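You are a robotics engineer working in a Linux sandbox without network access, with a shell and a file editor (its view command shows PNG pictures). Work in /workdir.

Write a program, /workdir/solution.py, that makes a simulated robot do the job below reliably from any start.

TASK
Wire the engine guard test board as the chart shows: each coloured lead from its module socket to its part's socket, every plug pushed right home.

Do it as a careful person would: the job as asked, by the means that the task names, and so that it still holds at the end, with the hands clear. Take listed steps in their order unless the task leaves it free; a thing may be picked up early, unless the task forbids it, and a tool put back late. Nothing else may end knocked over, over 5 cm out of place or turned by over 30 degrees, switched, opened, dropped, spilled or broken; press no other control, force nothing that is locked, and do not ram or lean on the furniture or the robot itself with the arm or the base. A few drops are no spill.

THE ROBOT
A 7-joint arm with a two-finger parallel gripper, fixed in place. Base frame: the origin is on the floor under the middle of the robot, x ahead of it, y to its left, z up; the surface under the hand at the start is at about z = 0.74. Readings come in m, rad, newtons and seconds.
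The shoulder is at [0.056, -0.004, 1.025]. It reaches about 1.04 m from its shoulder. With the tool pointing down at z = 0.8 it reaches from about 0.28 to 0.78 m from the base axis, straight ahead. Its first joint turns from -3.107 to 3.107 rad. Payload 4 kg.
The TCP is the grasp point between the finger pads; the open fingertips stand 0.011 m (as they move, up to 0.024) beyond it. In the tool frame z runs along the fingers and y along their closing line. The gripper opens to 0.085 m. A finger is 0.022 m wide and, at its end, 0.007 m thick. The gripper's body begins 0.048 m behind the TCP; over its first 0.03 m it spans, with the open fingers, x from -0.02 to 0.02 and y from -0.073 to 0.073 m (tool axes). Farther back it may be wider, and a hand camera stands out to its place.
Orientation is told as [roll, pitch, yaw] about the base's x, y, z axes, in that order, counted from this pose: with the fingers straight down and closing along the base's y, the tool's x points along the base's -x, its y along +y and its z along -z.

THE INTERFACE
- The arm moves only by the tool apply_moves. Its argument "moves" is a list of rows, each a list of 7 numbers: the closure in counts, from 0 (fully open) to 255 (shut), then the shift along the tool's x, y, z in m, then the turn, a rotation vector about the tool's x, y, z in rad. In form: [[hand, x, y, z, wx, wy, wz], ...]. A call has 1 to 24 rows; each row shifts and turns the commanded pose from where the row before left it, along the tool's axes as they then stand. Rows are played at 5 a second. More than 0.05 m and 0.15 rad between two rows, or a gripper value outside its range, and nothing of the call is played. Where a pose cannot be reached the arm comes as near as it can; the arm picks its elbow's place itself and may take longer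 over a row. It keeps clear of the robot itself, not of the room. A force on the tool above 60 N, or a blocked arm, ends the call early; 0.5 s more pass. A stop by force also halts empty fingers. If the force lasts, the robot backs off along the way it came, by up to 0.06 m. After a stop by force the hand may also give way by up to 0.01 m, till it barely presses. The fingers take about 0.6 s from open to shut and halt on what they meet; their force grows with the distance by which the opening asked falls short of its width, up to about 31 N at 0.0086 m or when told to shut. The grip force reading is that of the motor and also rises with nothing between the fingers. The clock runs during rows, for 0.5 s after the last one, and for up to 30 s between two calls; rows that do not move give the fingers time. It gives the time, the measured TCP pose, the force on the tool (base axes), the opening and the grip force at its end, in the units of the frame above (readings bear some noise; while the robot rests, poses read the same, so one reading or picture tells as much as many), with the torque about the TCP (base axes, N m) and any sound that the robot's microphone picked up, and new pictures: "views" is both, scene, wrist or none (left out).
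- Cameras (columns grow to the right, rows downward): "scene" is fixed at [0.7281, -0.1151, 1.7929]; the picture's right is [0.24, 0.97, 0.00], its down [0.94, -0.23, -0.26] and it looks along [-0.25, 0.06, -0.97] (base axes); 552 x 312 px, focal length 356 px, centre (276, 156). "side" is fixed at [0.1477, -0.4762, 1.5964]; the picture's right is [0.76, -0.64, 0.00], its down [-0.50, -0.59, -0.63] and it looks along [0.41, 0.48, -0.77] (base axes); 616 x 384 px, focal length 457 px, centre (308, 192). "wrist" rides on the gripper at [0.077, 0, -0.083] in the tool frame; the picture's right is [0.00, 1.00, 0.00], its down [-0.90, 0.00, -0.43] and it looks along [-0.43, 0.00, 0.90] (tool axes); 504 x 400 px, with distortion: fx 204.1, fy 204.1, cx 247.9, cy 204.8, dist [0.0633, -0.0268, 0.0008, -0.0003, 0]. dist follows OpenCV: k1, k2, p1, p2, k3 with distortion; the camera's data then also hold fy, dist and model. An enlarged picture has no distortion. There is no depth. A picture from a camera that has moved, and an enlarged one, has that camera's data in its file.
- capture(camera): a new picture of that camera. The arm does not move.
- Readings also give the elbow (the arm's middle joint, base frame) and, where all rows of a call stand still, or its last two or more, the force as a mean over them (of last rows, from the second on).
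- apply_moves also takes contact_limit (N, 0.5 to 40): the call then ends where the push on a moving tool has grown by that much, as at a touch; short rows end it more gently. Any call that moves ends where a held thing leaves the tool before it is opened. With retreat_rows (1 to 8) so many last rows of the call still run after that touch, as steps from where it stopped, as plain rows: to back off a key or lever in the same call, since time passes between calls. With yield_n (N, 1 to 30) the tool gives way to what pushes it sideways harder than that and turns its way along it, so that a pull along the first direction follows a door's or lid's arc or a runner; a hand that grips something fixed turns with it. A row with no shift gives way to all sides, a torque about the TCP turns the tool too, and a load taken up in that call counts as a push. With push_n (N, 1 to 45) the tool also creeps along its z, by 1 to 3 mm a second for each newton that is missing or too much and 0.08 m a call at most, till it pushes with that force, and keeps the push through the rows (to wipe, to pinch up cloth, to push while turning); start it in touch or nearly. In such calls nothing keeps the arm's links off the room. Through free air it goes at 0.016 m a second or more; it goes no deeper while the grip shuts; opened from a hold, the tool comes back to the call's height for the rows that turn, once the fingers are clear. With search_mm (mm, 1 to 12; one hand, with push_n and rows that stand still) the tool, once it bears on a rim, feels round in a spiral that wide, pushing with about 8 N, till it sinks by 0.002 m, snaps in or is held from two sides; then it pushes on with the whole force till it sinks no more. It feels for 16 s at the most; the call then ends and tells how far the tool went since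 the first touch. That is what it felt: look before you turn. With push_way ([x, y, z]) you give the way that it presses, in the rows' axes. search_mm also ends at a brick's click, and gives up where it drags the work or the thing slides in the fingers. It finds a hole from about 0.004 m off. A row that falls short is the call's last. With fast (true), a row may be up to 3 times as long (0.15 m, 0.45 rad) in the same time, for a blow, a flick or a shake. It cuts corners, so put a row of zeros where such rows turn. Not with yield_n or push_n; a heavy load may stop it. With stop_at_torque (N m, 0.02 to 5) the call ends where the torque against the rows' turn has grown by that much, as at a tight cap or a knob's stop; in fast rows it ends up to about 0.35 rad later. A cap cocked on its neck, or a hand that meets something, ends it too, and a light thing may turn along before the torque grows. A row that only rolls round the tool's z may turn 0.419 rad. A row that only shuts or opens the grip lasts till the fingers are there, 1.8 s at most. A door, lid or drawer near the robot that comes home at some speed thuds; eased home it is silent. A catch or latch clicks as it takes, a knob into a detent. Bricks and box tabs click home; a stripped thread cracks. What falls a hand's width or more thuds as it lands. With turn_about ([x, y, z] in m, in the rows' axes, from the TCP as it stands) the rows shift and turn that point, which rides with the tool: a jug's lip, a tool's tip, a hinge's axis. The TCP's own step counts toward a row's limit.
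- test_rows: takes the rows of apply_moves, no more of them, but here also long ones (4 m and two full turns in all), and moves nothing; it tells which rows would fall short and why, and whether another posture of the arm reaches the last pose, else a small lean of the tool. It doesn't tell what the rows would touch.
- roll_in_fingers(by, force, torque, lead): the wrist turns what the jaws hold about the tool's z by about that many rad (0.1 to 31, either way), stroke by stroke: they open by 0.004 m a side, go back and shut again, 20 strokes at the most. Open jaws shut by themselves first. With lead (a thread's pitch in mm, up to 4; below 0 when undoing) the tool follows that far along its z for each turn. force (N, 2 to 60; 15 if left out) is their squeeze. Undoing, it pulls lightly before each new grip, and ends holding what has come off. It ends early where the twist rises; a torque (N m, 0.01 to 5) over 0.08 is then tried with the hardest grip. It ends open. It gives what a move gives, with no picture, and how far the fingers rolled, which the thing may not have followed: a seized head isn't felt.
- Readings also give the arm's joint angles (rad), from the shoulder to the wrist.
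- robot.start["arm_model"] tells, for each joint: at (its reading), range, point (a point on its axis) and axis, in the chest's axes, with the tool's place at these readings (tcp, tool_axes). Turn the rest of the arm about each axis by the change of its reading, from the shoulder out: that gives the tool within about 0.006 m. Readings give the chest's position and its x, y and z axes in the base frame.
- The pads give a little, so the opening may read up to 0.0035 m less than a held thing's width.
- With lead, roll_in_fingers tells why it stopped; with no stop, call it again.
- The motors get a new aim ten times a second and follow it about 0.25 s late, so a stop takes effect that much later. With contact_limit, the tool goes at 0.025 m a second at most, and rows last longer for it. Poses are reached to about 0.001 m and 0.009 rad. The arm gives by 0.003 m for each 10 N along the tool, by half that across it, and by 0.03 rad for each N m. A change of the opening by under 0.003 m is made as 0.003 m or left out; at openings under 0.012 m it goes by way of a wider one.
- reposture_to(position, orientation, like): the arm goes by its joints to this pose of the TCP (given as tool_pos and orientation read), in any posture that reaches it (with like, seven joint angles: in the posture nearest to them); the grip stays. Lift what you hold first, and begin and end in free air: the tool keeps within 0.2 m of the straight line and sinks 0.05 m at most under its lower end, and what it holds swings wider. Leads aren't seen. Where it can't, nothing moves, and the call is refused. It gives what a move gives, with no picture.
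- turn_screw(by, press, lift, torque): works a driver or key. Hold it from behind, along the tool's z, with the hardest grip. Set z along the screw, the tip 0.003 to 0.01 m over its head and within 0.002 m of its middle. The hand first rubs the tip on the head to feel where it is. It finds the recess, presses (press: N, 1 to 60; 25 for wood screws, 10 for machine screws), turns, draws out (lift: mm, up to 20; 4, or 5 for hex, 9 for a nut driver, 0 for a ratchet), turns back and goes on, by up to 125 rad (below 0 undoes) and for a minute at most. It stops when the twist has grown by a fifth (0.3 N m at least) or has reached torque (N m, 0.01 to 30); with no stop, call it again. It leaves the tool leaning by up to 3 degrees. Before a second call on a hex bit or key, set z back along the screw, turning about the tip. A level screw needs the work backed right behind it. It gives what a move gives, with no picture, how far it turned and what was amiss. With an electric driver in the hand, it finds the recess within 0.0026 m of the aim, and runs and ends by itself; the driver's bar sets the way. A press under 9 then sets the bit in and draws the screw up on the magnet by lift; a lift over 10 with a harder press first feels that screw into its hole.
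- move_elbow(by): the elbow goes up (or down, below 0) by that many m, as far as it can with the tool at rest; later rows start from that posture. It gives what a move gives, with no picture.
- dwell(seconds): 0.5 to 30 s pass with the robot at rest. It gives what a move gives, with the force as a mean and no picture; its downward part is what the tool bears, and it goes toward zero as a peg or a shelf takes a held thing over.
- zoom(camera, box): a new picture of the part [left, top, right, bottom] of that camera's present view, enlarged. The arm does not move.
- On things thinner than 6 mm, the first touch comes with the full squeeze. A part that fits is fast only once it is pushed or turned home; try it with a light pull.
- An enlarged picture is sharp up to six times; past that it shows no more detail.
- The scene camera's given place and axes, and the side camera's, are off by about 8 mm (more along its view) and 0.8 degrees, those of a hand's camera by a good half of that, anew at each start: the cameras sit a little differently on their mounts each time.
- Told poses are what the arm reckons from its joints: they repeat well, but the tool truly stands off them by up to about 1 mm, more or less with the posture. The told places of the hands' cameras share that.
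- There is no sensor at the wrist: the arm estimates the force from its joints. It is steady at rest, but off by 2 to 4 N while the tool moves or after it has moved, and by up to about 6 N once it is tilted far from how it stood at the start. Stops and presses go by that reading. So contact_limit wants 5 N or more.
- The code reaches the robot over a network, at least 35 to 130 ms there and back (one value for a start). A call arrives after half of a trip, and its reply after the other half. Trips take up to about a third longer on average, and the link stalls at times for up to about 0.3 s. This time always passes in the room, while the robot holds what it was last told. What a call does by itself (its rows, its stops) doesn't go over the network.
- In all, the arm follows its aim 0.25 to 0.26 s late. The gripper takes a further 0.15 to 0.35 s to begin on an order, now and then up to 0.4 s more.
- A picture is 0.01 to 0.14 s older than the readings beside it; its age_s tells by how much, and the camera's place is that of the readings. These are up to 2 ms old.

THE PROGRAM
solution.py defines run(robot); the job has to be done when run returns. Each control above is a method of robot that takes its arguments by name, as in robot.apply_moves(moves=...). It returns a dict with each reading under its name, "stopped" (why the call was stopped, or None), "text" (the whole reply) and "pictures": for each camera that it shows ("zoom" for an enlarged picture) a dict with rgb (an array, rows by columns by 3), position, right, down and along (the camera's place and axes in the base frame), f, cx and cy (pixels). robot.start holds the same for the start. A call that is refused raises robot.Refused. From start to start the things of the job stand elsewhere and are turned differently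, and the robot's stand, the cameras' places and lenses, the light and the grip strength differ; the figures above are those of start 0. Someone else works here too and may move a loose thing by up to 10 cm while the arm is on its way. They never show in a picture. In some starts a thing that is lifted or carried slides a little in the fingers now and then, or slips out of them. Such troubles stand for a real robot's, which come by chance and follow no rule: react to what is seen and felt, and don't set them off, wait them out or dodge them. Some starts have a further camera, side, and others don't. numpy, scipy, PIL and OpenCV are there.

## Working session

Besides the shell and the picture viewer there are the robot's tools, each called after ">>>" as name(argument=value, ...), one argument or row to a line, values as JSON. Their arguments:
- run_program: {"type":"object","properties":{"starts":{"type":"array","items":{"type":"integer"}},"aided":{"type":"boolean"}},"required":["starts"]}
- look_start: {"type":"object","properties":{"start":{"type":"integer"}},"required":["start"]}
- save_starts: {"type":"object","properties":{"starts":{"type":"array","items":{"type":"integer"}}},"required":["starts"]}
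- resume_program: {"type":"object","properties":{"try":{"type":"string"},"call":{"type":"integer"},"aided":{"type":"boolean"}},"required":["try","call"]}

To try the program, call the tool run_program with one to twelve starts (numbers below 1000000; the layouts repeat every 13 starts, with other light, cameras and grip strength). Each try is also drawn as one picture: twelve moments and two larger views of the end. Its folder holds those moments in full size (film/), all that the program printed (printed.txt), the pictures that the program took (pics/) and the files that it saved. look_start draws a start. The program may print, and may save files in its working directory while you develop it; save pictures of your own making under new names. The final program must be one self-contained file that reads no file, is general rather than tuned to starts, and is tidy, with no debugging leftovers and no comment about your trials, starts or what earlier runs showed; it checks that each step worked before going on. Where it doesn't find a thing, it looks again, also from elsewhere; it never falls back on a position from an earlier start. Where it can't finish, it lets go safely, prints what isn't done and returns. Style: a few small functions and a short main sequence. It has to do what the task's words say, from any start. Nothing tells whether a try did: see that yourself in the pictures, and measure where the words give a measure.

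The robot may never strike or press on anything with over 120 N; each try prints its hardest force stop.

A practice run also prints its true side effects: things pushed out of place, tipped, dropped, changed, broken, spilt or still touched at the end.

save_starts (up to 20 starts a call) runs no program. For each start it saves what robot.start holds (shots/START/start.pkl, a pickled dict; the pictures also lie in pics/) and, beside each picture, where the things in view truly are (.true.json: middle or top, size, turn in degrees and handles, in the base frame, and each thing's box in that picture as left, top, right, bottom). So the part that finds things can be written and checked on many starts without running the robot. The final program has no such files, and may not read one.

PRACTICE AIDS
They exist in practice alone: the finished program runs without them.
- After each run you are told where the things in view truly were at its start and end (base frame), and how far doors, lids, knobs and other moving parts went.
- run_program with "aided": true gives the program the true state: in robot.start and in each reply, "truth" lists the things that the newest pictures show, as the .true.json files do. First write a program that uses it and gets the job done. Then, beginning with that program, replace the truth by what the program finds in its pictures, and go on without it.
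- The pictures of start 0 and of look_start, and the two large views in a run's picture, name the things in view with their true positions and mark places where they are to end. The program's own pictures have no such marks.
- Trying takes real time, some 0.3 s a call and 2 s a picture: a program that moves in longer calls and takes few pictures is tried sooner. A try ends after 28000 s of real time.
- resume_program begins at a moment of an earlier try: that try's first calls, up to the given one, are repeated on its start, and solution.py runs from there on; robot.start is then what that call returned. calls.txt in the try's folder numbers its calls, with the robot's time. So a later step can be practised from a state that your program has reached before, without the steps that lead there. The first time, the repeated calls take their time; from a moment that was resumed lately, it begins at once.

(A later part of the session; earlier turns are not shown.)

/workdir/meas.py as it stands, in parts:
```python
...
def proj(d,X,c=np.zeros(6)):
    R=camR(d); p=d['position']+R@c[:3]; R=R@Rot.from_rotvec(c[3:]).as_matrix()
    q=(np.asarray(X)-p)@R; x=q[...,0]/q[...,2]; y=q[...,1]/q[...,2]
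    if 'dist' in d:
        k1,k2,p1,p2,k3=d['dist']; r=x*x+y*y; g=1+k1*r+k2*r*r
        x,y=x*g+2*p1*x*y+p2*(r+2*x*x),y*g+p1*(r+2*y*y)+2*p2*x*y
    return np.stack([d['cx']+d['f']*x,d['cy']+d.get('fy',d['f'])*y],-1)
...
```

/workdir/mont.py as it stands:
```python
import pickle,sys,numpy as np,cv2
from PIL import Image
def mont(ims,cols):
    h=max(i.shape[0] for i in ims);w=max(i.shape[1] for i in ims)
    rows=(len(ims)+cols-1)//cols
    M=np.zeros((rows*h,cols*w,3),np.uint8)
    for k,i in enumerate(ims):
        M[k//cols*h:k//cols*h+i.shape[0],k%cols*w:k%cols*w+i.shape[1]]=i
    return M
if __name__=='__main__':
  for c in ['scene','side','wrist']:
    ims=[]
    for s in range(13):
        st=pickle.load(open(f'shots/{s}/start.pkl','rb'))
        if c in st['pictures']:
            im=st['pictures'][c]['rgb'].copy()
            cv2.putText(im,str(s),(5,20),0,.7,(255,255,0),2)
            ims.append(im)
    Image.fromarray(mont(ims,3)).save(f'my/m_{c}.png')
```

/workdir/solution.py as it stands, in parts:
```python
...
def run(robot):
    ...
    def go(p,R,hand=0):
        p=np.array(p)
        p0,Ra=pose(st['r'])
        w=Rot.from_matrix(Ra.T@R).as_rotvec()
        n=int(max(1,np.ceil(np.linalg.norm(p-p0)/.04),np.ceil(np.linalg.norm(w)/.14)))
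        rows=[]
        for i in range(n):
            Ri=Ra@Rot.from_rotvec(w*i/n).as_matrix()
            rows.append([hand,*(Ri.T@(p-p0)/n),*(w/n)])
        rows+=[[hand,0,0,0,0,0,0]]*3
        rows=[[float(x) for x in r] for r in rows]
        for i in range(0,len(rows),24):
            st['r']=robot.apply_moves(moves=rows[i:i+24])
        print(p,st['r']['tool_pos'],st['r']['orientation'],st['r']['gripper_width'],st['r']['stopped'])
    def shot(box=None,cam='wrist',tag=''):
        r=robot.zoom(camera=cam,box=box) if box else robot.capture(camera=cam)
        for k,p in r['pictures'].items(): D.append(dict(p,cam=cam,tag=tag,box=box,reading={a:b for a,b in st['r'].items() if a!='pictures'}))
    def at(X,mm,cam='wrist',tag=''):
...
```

View /workdir/my/a.png

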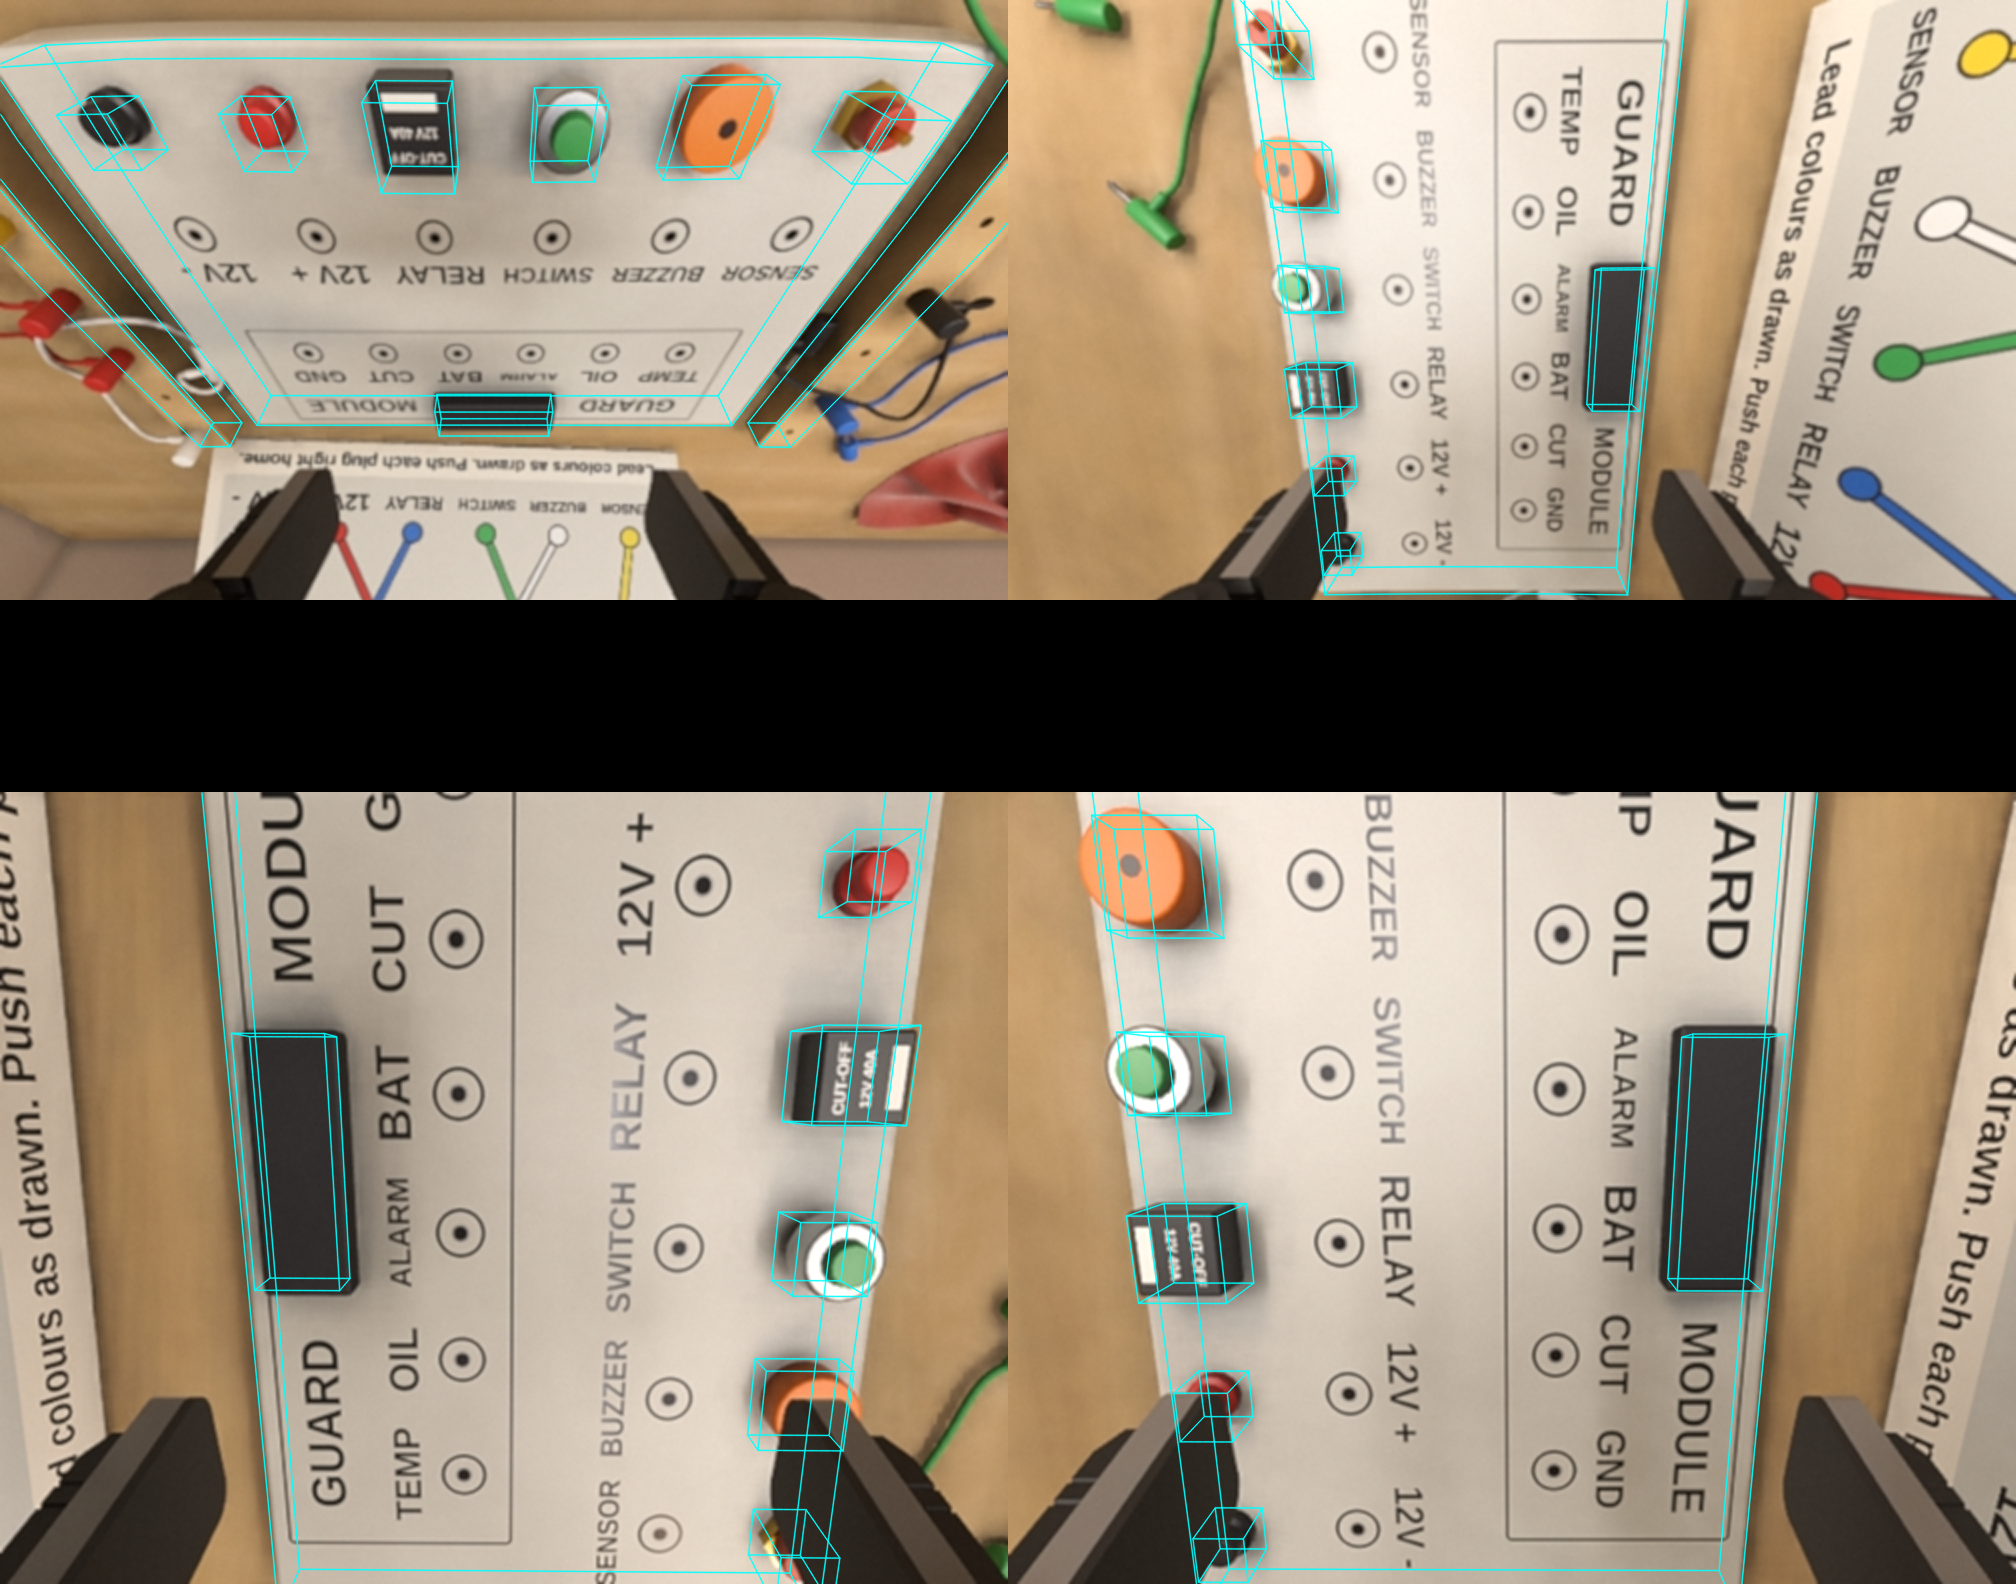

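```bash
cd /workdir; cat > ov2.py <<'E'
from meas import *
from mont import mont
import itertools
R0=np.diag([-1.,1.,-1.])
def box(im,d,c,lo,hi,T=lambda X:X,col=(0,255,255),k=2):
    P=np.array(list(itertools.product(*zip(lo,hi))))
    for i in range(8):
        for j in range(i):
            if bin(i^j).count('1')==1:
                q=proj(d,T(np.linspace(P[i],P[j],8)),c)*k
                cv2.polylines(im,[np.round(q*16-8).astype(np.int32)],False,col,1,cv2.LINE_AA,4)
if __name__=='__main__':
  D=[d for d in pickle.load(open('runs/003_start7/data.pkl','rb')) if d['tag']=='hand']
  ims=[]
  for d,w in ((D[2],.0137),(D[3],.0288)):
    r=d['reading'];p=np.array(r['tool_pos']);R=Rot.from_euler('xyz',r['orientation']).as_matrix()@R0
    k=2.5
    im=cv2.resize(d['rgb'],None,fx=k,fy=k,interpolation=cv2.INTER_CUBIC); im=(255*(im/255.)**.6).astype(np.uint8)
    c=np.array([0,0,0,0.,0,0])
    # align on the finger tips
    q=proj(d,p+R@[0,0,.0235]); print(q, R.T@(d['position']-p))
    d=dict(d); d['cx']+= 238-proj(D[2],np.array(D[2]['reading']['tool_pos'])-[0,0,.0235])[0]; d['cy']+=254-proj(D[2],np.array(D[2]['reading']['tool_pos'])-[0,0,.0235])[1]
    T=lambda X:X@R.T+p
    for lo,hi in [((-.011,w/2,-.014),(.011,w/2+.007,.0235)),((-.011,-w/2-.007,-.014),(.011,-w/2,.0235)),((.066,-.014,-.112),(.1,.014,-.078)),((-.062,-.02,-.115),(-.04,.02,-.07)),((-.0375,-.0375,-.14),(.0375,.0375,-.085)),((.04,-.045,-.16),(.08,.045,-.135))]:
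        box(im,d,c,lo,hi,T,k=k)
    ims.append(im[50:720,400:1000])
  Image.fromarray(mont(ims,2)).save('my/a.png')
  # chart
  for s in (7,11):
    DD=pickle.load(open(f'runs/003_start{s}/data.pkl','rb'));c=np.load(f'my/cal{s}.npy')[:6]
    if s==7:
        a=[d for d in DD if d['tag']=='chart'][1]; b=[d for d in DD if d['tag']=='room'][0]; e=[d for d in DD if d['tag']=='room'][1]
        for pa,pb,pe in [((48,59),(150,50),(287,126)),((471,59),(339,52),None),((59,362),(173,184),(326,227)),((291,138),(243,94),(410,102)),((347,262),(285,149),(473,153)),((160,137),(207,94),(340,135)),((229,262),(237,149),(391,175))]:
            f=lambda X:np.concatenate([proj(d,X,c)-p for d,p in ((a,pa),(b,pb),(e,pe)) if p is not None and not (pb==(243,94) and d is b)])
            r=least_squares(f,[.8,0,.8]);print(np.round(r.x,4),np.round(r.fun,1))
E
python3 ov2.py
```

```text
[243.61413801 252.30705745] [ 0.21337417  0.66915729 -0.30978547]
[244.58745775 252.55785697] [-0.60877327  0.34480468 -0.31371817]
[ 0.751  -0.2607  0.755 ] [-0.2 -0.4  0.3  0.   0.7  0.7]
[0.6449 0.0741 0.8422] [-1.7 -2.4  4.   5.3]
[ 0.9025 -0.2553  1.005 ] [-3.4 -0.9  6.4  0.3  3.3  0. ]
[ 0.808  -0.0262  0.809 ] [ 0.  -0.1  0.1  0.2]
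[0.8633 0.0291 0.918 ] [ 0.2 -0.6 -0.   0.7 -0.1  0.7]
[ 0.8222 -0.162   0.8003] [-0.3  0.   0.5 -0.1  0.1 -0.1]
[ 0.8666 -0.0888  0.9177] [-0.8 -0.5  2.3  0.7 -0.1  0.5]
```

View /workdir/my/a.png

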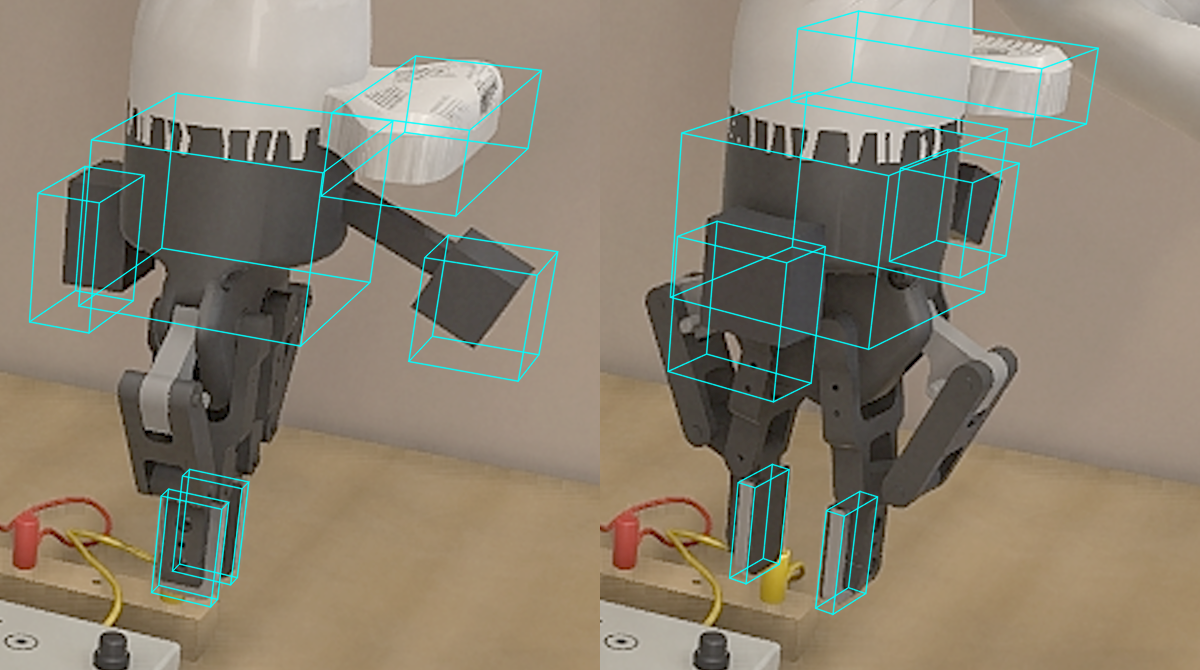

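```bash
cd /workdir; cat > explib.py <<'E'
import numpy as np, pickle, time, cv2
from scipy.spatial.transform import Rotation as Rot
R0=np.diag([-1.,1.,-1.])
def pose(r):
    return np.array(r['tool_pos']), Rot.from_euler('xyz',r['orientation']).as_matrix()@R0
def ori(yaw=0,pitch=0):
    return Rot.from_euler('yz',[pitch,yaw],degrees=True).as_matrix()@R0
STD=['clock','tool_pos','orient','force','wrist_t','grip','finger','joint','elbow','chest','mean f']
class X:
    def __init__(s,robot): s.rb=robot; s.r=robot.start; s.hand=0; s.D=[]; s.sheet=[]
    def log(s,tag=''):
        r=s.r
        print(tag,np.round(np.array(r['tool_pos'])*1000,1).tolist(),'F',r['force'],'w',r['gripper_width'],r['finger_force'],'q',np.round(r['joint angles'],1).tolist(),r['stopped'] or '',[l for l in r['text'].split('\n') if not any(l.startswith(k) for k in STD)] or '')
    def go(s,p,R=None,step=.04,still=1,tag='',**kw):
        p=np.array(p,float)
        p0,Ra=pose(s.r)
        if R is None: R=s.R
        s.R=R
        w=Rot.from_matrix(Ra.T@R).as_rotvec()
        n=int(max(1,np.ceil(np.linalg.norm(p-p0)/step),np.ceil(np.linalg.norm(w)/.14)))
        rows=[]
        for i in range(n):
            Ri=Ra@Rot.from_rotvec(w*i/n).as_matrix()
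            rows.append([s.hand,*(Ri.T@(p-p0)/n),*(w/n)])
        rows+=[[s.hand,0,0,0,0,0,0]]*still
        rows=[[float(x) for x in r] for r in rows]
        for i in range(0,len(rows),24):
            s.r=s.rb.apply_moves(moves=rows[i:i+24],**kw)
            if s.r['stopped']: break
        if tag is not None: s.log(tag)
    def grip(s,h,tag='grip'):
        s.hand=h; s.r=s.rb.apply_moves(moves=[[h,0,0,0,0,0,0]]*2); s.log(tag)
    def repost(s,p,R,like):
        s.R=R
        s.r=s.rb.reposture_to(position=[float(x) for x in p],orientation=Rot.from_matrix(R@R0).as_euler('xyz').tolist(),like=like); s.log('repost')
    def at(s,Xp,mm,cam='wrist',tag=''):
        c=s.rb.capture(camera=cam)['pictures'][cam]
        d=np.array(Xp)-c['position'];z=d@c['along']
        u=c['cx']+c['f']*(d@c['right'])/z;v=c['cy']+c['f']*(d@c['down'])/z
        h=c['f']*mm/z/2
        H,W=c['rgb'].shape[:2]
        r=s.rb.zoom(camera=cam,box=[int(max(0,u-h)),int(max(0,v-h*H/W)),int(min(W,u+h)),int(min(H,v+h*H/W))])
        p=r['pictures']['zoom']; s.D.append(dict(p,cam=cam,tag=tag,reading={a:b for a,b in s.r.items() if a!='pictures'}))
        im=cv2.resize(p['rgb'],(400,int(400*p['rgb'].shape[0]/p['rgb'].shape[1])),interpolation=cv2.INTER_AREA)[:320]
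        cv2.putText(im,tag,(3,14),0,.5,(0,255,255),1); s.sheet.append(im)
    def save(s):
        pickle.dump(s.D,open('data.pkl','wb'))
        n=len(s.sheet); M=np.zeros(((n+3)//4*320,1600,3),np.uint8)
        for k,i in enumerate(s.sheet): M[k//4*320:k//4*320+i.shape[0],k%4*400:k%4*400+400]=i
        cv2.imwrite('sheet.png',M[...,::-1])
def run(robot):
    x=X(robot)
    try: main(x)
    finally: x.save()
E
cat > e1.py <<'E'
def main(x):
    A=np.array([.505,-.192,.8005])
    x.repost(A+[0,0,.12],ori(270),[0.3,.6,0,1.5,0,1.,1.5])
    print(x.rb.test_rows(moves=[[0,0,0,0,0,0,1.],[0,0,0,0,0,0,-4.],[0,.6,0,0,0,0,0]]))
    x.grip(170)
    x.go(A,step=.02)
    x.at(A-[0,0,.025],.06,tag='before')
    x.grip(255)
    for dz in (.004,.01,.025): x.go(A+[0,0,dz],step=.005,still=2,tag='pull')
    x.at(A,.06,tag='held')
    for z in (.95,1.0,1.02,1.035,1.05,1.065,1.08,1.11):
        x.go([.547,-.192,z],still=2,tag='lift')
        if z in(1.02,1.05,1.11): x.at([.547,-.192,.92],.7,'scene',str(z))
    x.go([.32,.1,1.11],ori(180))
    x.go([.32,.18,1.08],ori(180))
    x.at([.32,.18,.92],.7,'scene','over')
    x.go([.33,.18,1.0],step=.02)
    x.go([.45,.18,.92],step=.02)
    x.go([.55,.18,.85],step=.02)
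    x.at([.45,.18,.8],.5,'scene','laid')
    S=np.array([.55,.18,.8055])
    x.go(S+[0,0,.021],step=.01,still=2)
    x.at([.55,.18,.785],.06,tag='above')
    for dz in (.017,.014,.011,.008,.005,.002,0,-.002,-.004,-.006,-.008):
        x.go(S+[0,0,dz],step=.003,still=2,tag=f'ins {dz}')
    x.at([.55,.18,.785],.06,tag='in')
    x.grip(170)
    x.go(S+[0,0,.05],step=.02)
    x.at([.55,.18,.785],.06,tag='let go')
    x.grip(255)
    for dz in (.018,.016,.014,.012,.01,.008,.006,.004): x.go(S+[0,0,dz],step=.01,still=2,tag=f'press {dz}')
    x.go(S+[0,0,.1],step=.02)
    x.at([.55,.18,.785],.12,'scene',tag='end')
    x.at([.45,.18,.785],.5,'side',tag='end')
E
cat explib.py e1.py > solution.py
```

```text
(no output)
```

>>> run_program(
  starts=[4],
  aided=true,
)

```text
start 4: the program ran to its end; ended at 72 s after 69 calls; force stops 0; side effects: none; picture: runs/004_start4/film.png
truly, at the start (base frame, m): green test lead middle [0.526, 0.356, 0.752]; green test plug middle [0.505, 0.277, 0.77], turned 90.0 degrees; green test plug middle [0.547, 0.277, 0.77], turned 90.0 degrees; black test lead middle [0.638, 0.324, 0.756]; black test plug middle [0.589, 0.277, 0.77], turned 90.0 degrees; black test plug middle [0.648, 0.238, 0.748], turned 73.0 degrees; blue test lead middle [0.689, 0.367, 0.749]; blue test plug middle [0.673, 0.278, 0.77], turned 90.0 degrees; blue test plug middle [0.759, 0.309, 0.747], turned 116.0 degrees; yellow test lead middle [0.526, -0.276, 0.752]; yellow test plug middle [0.505, -0.197, 0.77], turned -90.0 degrees; yellow test plug middle [0.547, -0.197, 0.77], turned -90.0 degrees; red test lead middle [0.61, -0.276, 0.752]; red test plug middle [0.589, -0.197, 0.77], turned -90.0 degrees; red test plug middle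 [0.631, -0.197, 0.77], turned -90.0 degrees; white test lead middle [0.747, -0.156, 0.782]
truly, at the end (base frame, m): green test lead middle [0.526, 0.356, 0.752]; green test plug middle [0.505, 0.277, 0.77], turned 90.0 degrees; green test plug middle [0.547, 0.277, 0.77], turned 90.0 degrees; black test lead middle [0.638, 0.324, 0.756]; black test plug middle [0.589, 0.277, 0.77], turned 90.0 degrees; black test plug middle [0.648, 0.238, 0.748], turned 73.0 degrees; blue test lead middle [0.689, 0.367, 0.749]; blue test plug middle [0.673, 0.278, 0.77], turned 90.0 degrees; blue test plug middle [0.759, 0.309, 0.747], turned 116.0 degrees; yellow test lead middle [0.434, 0.21, 0.755]; yellow test plug middle [0.562, 0.196, 0.776], turned -131.0 degrees; yellow test plug middle [0.3, 0.169, 0.746], turned -24.0 degrees; red test lead middle [0.61, -0.276, 0.752]; red test plug middle [0.589, -0.197, 0.77], turned -90.0 degrees; red test plug middle [0.631, -0.197, 0.77], turned -90.0 degrees; white test lead middle [0.747, -0.156, 0.782]
.5] F [-0.3, -0.3, 1.1] w 0.0137 33.0 q [0.3, 0.7, -0.1, 1.5, 0.1, 0.9, -0.4]  
ins 0.017 [550.2, 179.6, 822.4] F [0.2, -0.4, 0.1] w 0.0137 32.9 q [0.3, 0.7, -0.1, 1.5, 0.1, 0.9, -0.4]  
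ins 0.014 [550.3, 179.9, 819.7] F [-0.5, 0.2, 0.1] w 0.0137 32.5 q [0.3, 0.7, -0.1, 1.5, 0.1, 0.9, -0.4]  
ins 0.011 [549.4, 180.3, 816.9] F [0.6, 0.5, 2.2] w 0.0137 33.6 q [0.3, 0.7, -0.1, 1.5, 0.1, 0.8, -0.4]  
ins 0.008 [549.8, 180.1, 817.1] F [-2.8, -0.4, 8.1] w 0.0137 32.8 q [0.3, 0.8, -0.1, 1.5, 0.1, 0.9, -0.4]  
ins 0.005 [549.1, 180.2, 816.4] F [-8.2, -2.1, 19.0] w 0.0137 33.3 q [0.3, 0.8, -0.1, 1.5, 0.1, 0.8, -0.4]  
ins 0.002 [547.2, 181.0, 809.9] F [-12.4, -2.2, 26.3] w 0.0137 32.7 q [0.3, 0.8, -0.1, 1.6, 0.1, 0.8, -0.4]  
ins 0 [548.9, 180.7, 808.9] F [-16.7, -0.7, 31.9] w 0.0137 32.3 q [0.3, 0.8, -0.1, 1.5, 0.1, 0.8, -0.4]  
ins -0.002 [554.1, 180.3, 797.4] F [-6.5, 2.5, 17.4] w 0.0133 32.5 q [0.3, 0.8, -0.1, 1.6, 0.1, 0.8, -0.4]  
ins -0.004 [553.5, 180.3, 797.5] F [0.4, 3.9, 9.6] w 0.0133 33.2 q [0.3, 0.8, -0.1, 1.5, 0.1, 0.8, -0.4]  
ins -0.006 [550.3, 179.0, 797.6] F [3.3, 3.1, 5.6] w 0.0133 32.5 q [0.3, 0.8, -0.1, 1.6, 0.1, 0.8, -0.4]  
ins -0.008 [550.0, 179.0, 797.6] F [3.2, 2.4, 5.4] w 0.0133 32.7 q [0.3, 0.8, -0.1, 1.6, 0.1, 0.8, -0.4]  
grip [550.5, 179.7, 798.2] F [0.2, 0.5, -0.4] w 0.0281 0.0 q [0.3, 0.8, -0.1, 1.6, 0.1, 0.8, -0.4]  
 [547.0, 179.0, 851.8] F [-0.4, 0.3, -0.1] w 0.0281 0.1 q [0.3, 0.7, -0.1, 1.5, 0.1, 0.9, -0.4]  
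grip [547.1, 179.0, 851.7] F [-0.3, 0.3, -0.2] w 0.0 26.3 q [0.3, 0.7, -0.1, 1.5, 0.1, 0.9, -0.4]  
press 0.018 [550.2, 179.8, 822.7] F [0.3, 0.1, 1.5] w 0.0 26.3 q [0.3, 0.7, -0.1, 1.5, 0.1, 0.9, -0.4]  
press 0.016 [550.1, 179.6, 821.8] F [0.2, 0.4, 0.5] w 0.0 26.3 q [0.3, 0.7, -0.1, 1.5, 0.1, 0.9, -0.4]  
press 0.014 [549.9, 180.6, 819.4] F [0.1, 0.3, 0.7] w 0.0 26.3 q [0.3, 0.7, -0.1, 1.5, 0.1, 0.8, -0.4]  
press 0.012 [550.3, 179.9, 817.4] F [0.4, 0.3, 1.1] w 0.0 26.7 q [0.3, 0.8, -0.1, 1.5, 0.1, 0.9, -0.4]  
press 0.01 [549.3, 180.3, 815.4] F [-0.2, -0.4, 1.5] w 0.0 26.6 q [0.3, 0.8, -0.1, 1.5, 0.1, 0.9, -0.4]  
press 0.008 [551.1, 179.7, 813.9] F [-0.4, 0.3, 1.5] w 0.0 26.4 q [0.3, 0.8, -0.1, 1.5, 0.1, 0.8, -0.4]  
press 0.006 [549.2, 179.9, 811.6] F [0.5, 0.4, 1.4] w 0.0 26.7 q [0.3, 0.8, -0.1, 1.6, 0.1, 0.8, -0.4]  
press 0.004 [550.2, 179.8, 809.1] F [0.1, 0.0, 0.0] w 0.0 26.8 q [0.3, 0.8, -0.1, 1.5, 0.1, 0.8, -0.4]  
 [549.8, 180.5, 906.3] F [0.6, -0.4, -1.8] w 0.0 25.9 q [0.3, 0.6, -0.1, 1.4, 0.1, 1.1, -0.4]
```

```bash
cd /workdir; d=$(ls -td runs/* | head -1); echo $d; cut -c1-420 $d/printed.txt | sed 's/ q \[[^]]*\]//'; cp $d/sheet.png my/a.png
```

```text
runs/004_start4
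repost [504.6, -192.3, 920.8] F [1.1, 1.5, 0.1] w 0.0853 0.1  
{'stopped': None, 'text': 'would fall short: row 2, 3 (row 2: joint 6, 7 at its end (1 is at the shoulder); short by 0.001 m and 0.873 rad; no clear posture reaches the last pose from here)', 'would fall short': 'row 2, 3 (row 2: joint 6, 7 at its end (1 is at the shoulder); short by 0.001 m and 0.873 rad; no clear posture reaches the last pose from here)', 'truth': [{'name': 'green test lead', 'centre': [0.526, 0.35
grip [504.6, -192.0, 920.8] F [1.1, 1.5, 0.1] w 0.0288 0.0  
 [504.6, -192.5, 800.5] F [0.2, -0.3, 1.2] w 0.0288 0.2  
grip [504.5, -192.4, 800.3] F [0.0, -0.3, 1.2] w 0.0137 32.8  
pull [505.3, -191.7, 804.0] F [-0.2, 1.2, -0.6] w 0.0137 33.1  
pull [505.4, -191.8, 810.7] F [0.3, 0.2, -1.1] w 0.0137 33.1  
pull [505.0, -192.4, 825.2] F [1.1, 0.1, -1.4] w 0.0137 32.7  
lift [547.3, -192.0, 950.2] F [-0.7, -1.3, -0.7] w 0.0137 32.6  
lift [547.1, -192.3, 1000.3] F [0.1, 0.2, -0.6] w 0.0137 32.6  
lift [547.1, -192.1, 1019.5] F [-0.2, 0.7, -0.8] w 0.0137 32.4  
lift [546.4, -191.7, 1035.1] F [0.1, 1.4, 0.4] w 0.0137 33.5  
lift [546.9, -191.4, 1050.2] F [0.0, 0.2, -0.5] w 0.0137 32.9  
lift [547.7, -192.6, 1064.4] F [-0.4, -0.4, 0.0] w 0.0137 32.4  
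lift [546.9, -191.8, 1080.2] F [-0.4, 0.4, -1.0] w 0.0137 32.3  
lift [546.3, -192.1, 1108.2] F [0.3, 0.4, -6.3] w 0.0137 32.8  
 [321.1, 101.3, 1110.6] F [-0.7, 0.5, -0.7] w 0.0137 32.9  
 [320.3, 180.6, 1079.7] F [0.2, -0.4, 0.3] w 0.0137 33.6  
 [329.5, 178.4, 1000.2] F [-0.8, 0.7, 0.2] w 0.0137 32.6  
 [450.7, 181.0, 920.3] F [-1.0, -0.1, 0.3] w 0.0137 33.3  
 [549.9, 180.9, 848.6] F [-1.2, 0.0, 0.6] w 0.0137 33.2  
 [549.7, 179.9, 826.5] F [-0.3, -0.3, 1.1] w 0.0137 33.0  
ins 0.017 [550.2, 179.6, 822.4] F [0.2, -0.4, 0.1] w 0.0137 32.9  
ins 0.014 [550.3, 179.9, 819.7] F [-0.5, 0.2, 0.1] w 0.0137 32.5  
ins 0.011 [549.4, 180.3, 816.9] F [0.6, 0.5, 2.2] w 0.0137 33.6  
ins 0.008 [549.8, 180.1, 817.1] F [-2.8, -0.4, 8.1] w 0.0137 32.8  
ins 0.005 [549.1, 180.2, 816.4] F [-8.2, -2.1, 19.0] w 0.0137 33.3  
ins 0.002 [547.2, 181.0, 809.9] F [-12.4, -2.2, 26.3] w 0.0137 32.7  
ins 0 [548.9, 180.7, 808.9] F [-16.7, -0.7, 31.9] w 0.0137 32.3  
ins -0.002 [554.1, 180.3, 797.4] F [-6.5, 2.5, 17.4] w 0.0133 32.5  
ins -0.004 [553.5, 180.3, 797.5] F [0.4, 3.9, 9.6] w 0.0133 33.2  
ins -0.006 [550.3, 179.0, 797.6] F [3.3, 3.1, 5.6] w 0.0133 32.5  
ins -0.008 [550.0, 179.0, 797.6] F [3.2, 2.4, 5.4] w 0.0133 32.7  
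grip [550.5, 179.7, 798.2] F [0.2, 0.5, -0.4] w 0.0281 0.0  
 [547.0, 179.0, 851.8] F [-0.4, 0.3, -0.1] w 0.0281 0.1  
grip [547.1, 179.0, 851.7] F [-0.3, 0.3, -0.2] w 0.0 26.3  
press 0.018 [550.2, 179.8, 822.7] F [0.3, 0.1, 1.5] w 0.0 26.3  
press 0.016 [550.1, 179.6, 821.8] F [0.2, 0.4, 0.5] w 0.0 26.3  
press 0.014 [549.9, 180.6, 819.4] F [0.1, 0.3, 0.7] w 0.0 26.3  
press 0.012 [550.3, 179.9, 817.4] F [0.4, 0.3, 1.1] w 0.0 26.7  
press 0.01 [549.3, 180.3, 815.4] F [-0.2, -0.4, 1.5] w 0.0 26.6  
press 0.008 [551.1, 179.7, 813.9] F [-0.4, 0.3, 1.5] w 0.0 26.4  
press 0.006 [549.2, 179.9, 811.6] F [0.5, 0.4, 1.4] w 0.0 26.7  
press 0.004 [550.2, 179.8, 809.1] F [0.1, 0.0, 0.0] w 0.0 26.8  
 [549.8, 180.5, 906.3] F [0.6, -0.4, -1.8] w 0.0 25.9  
```

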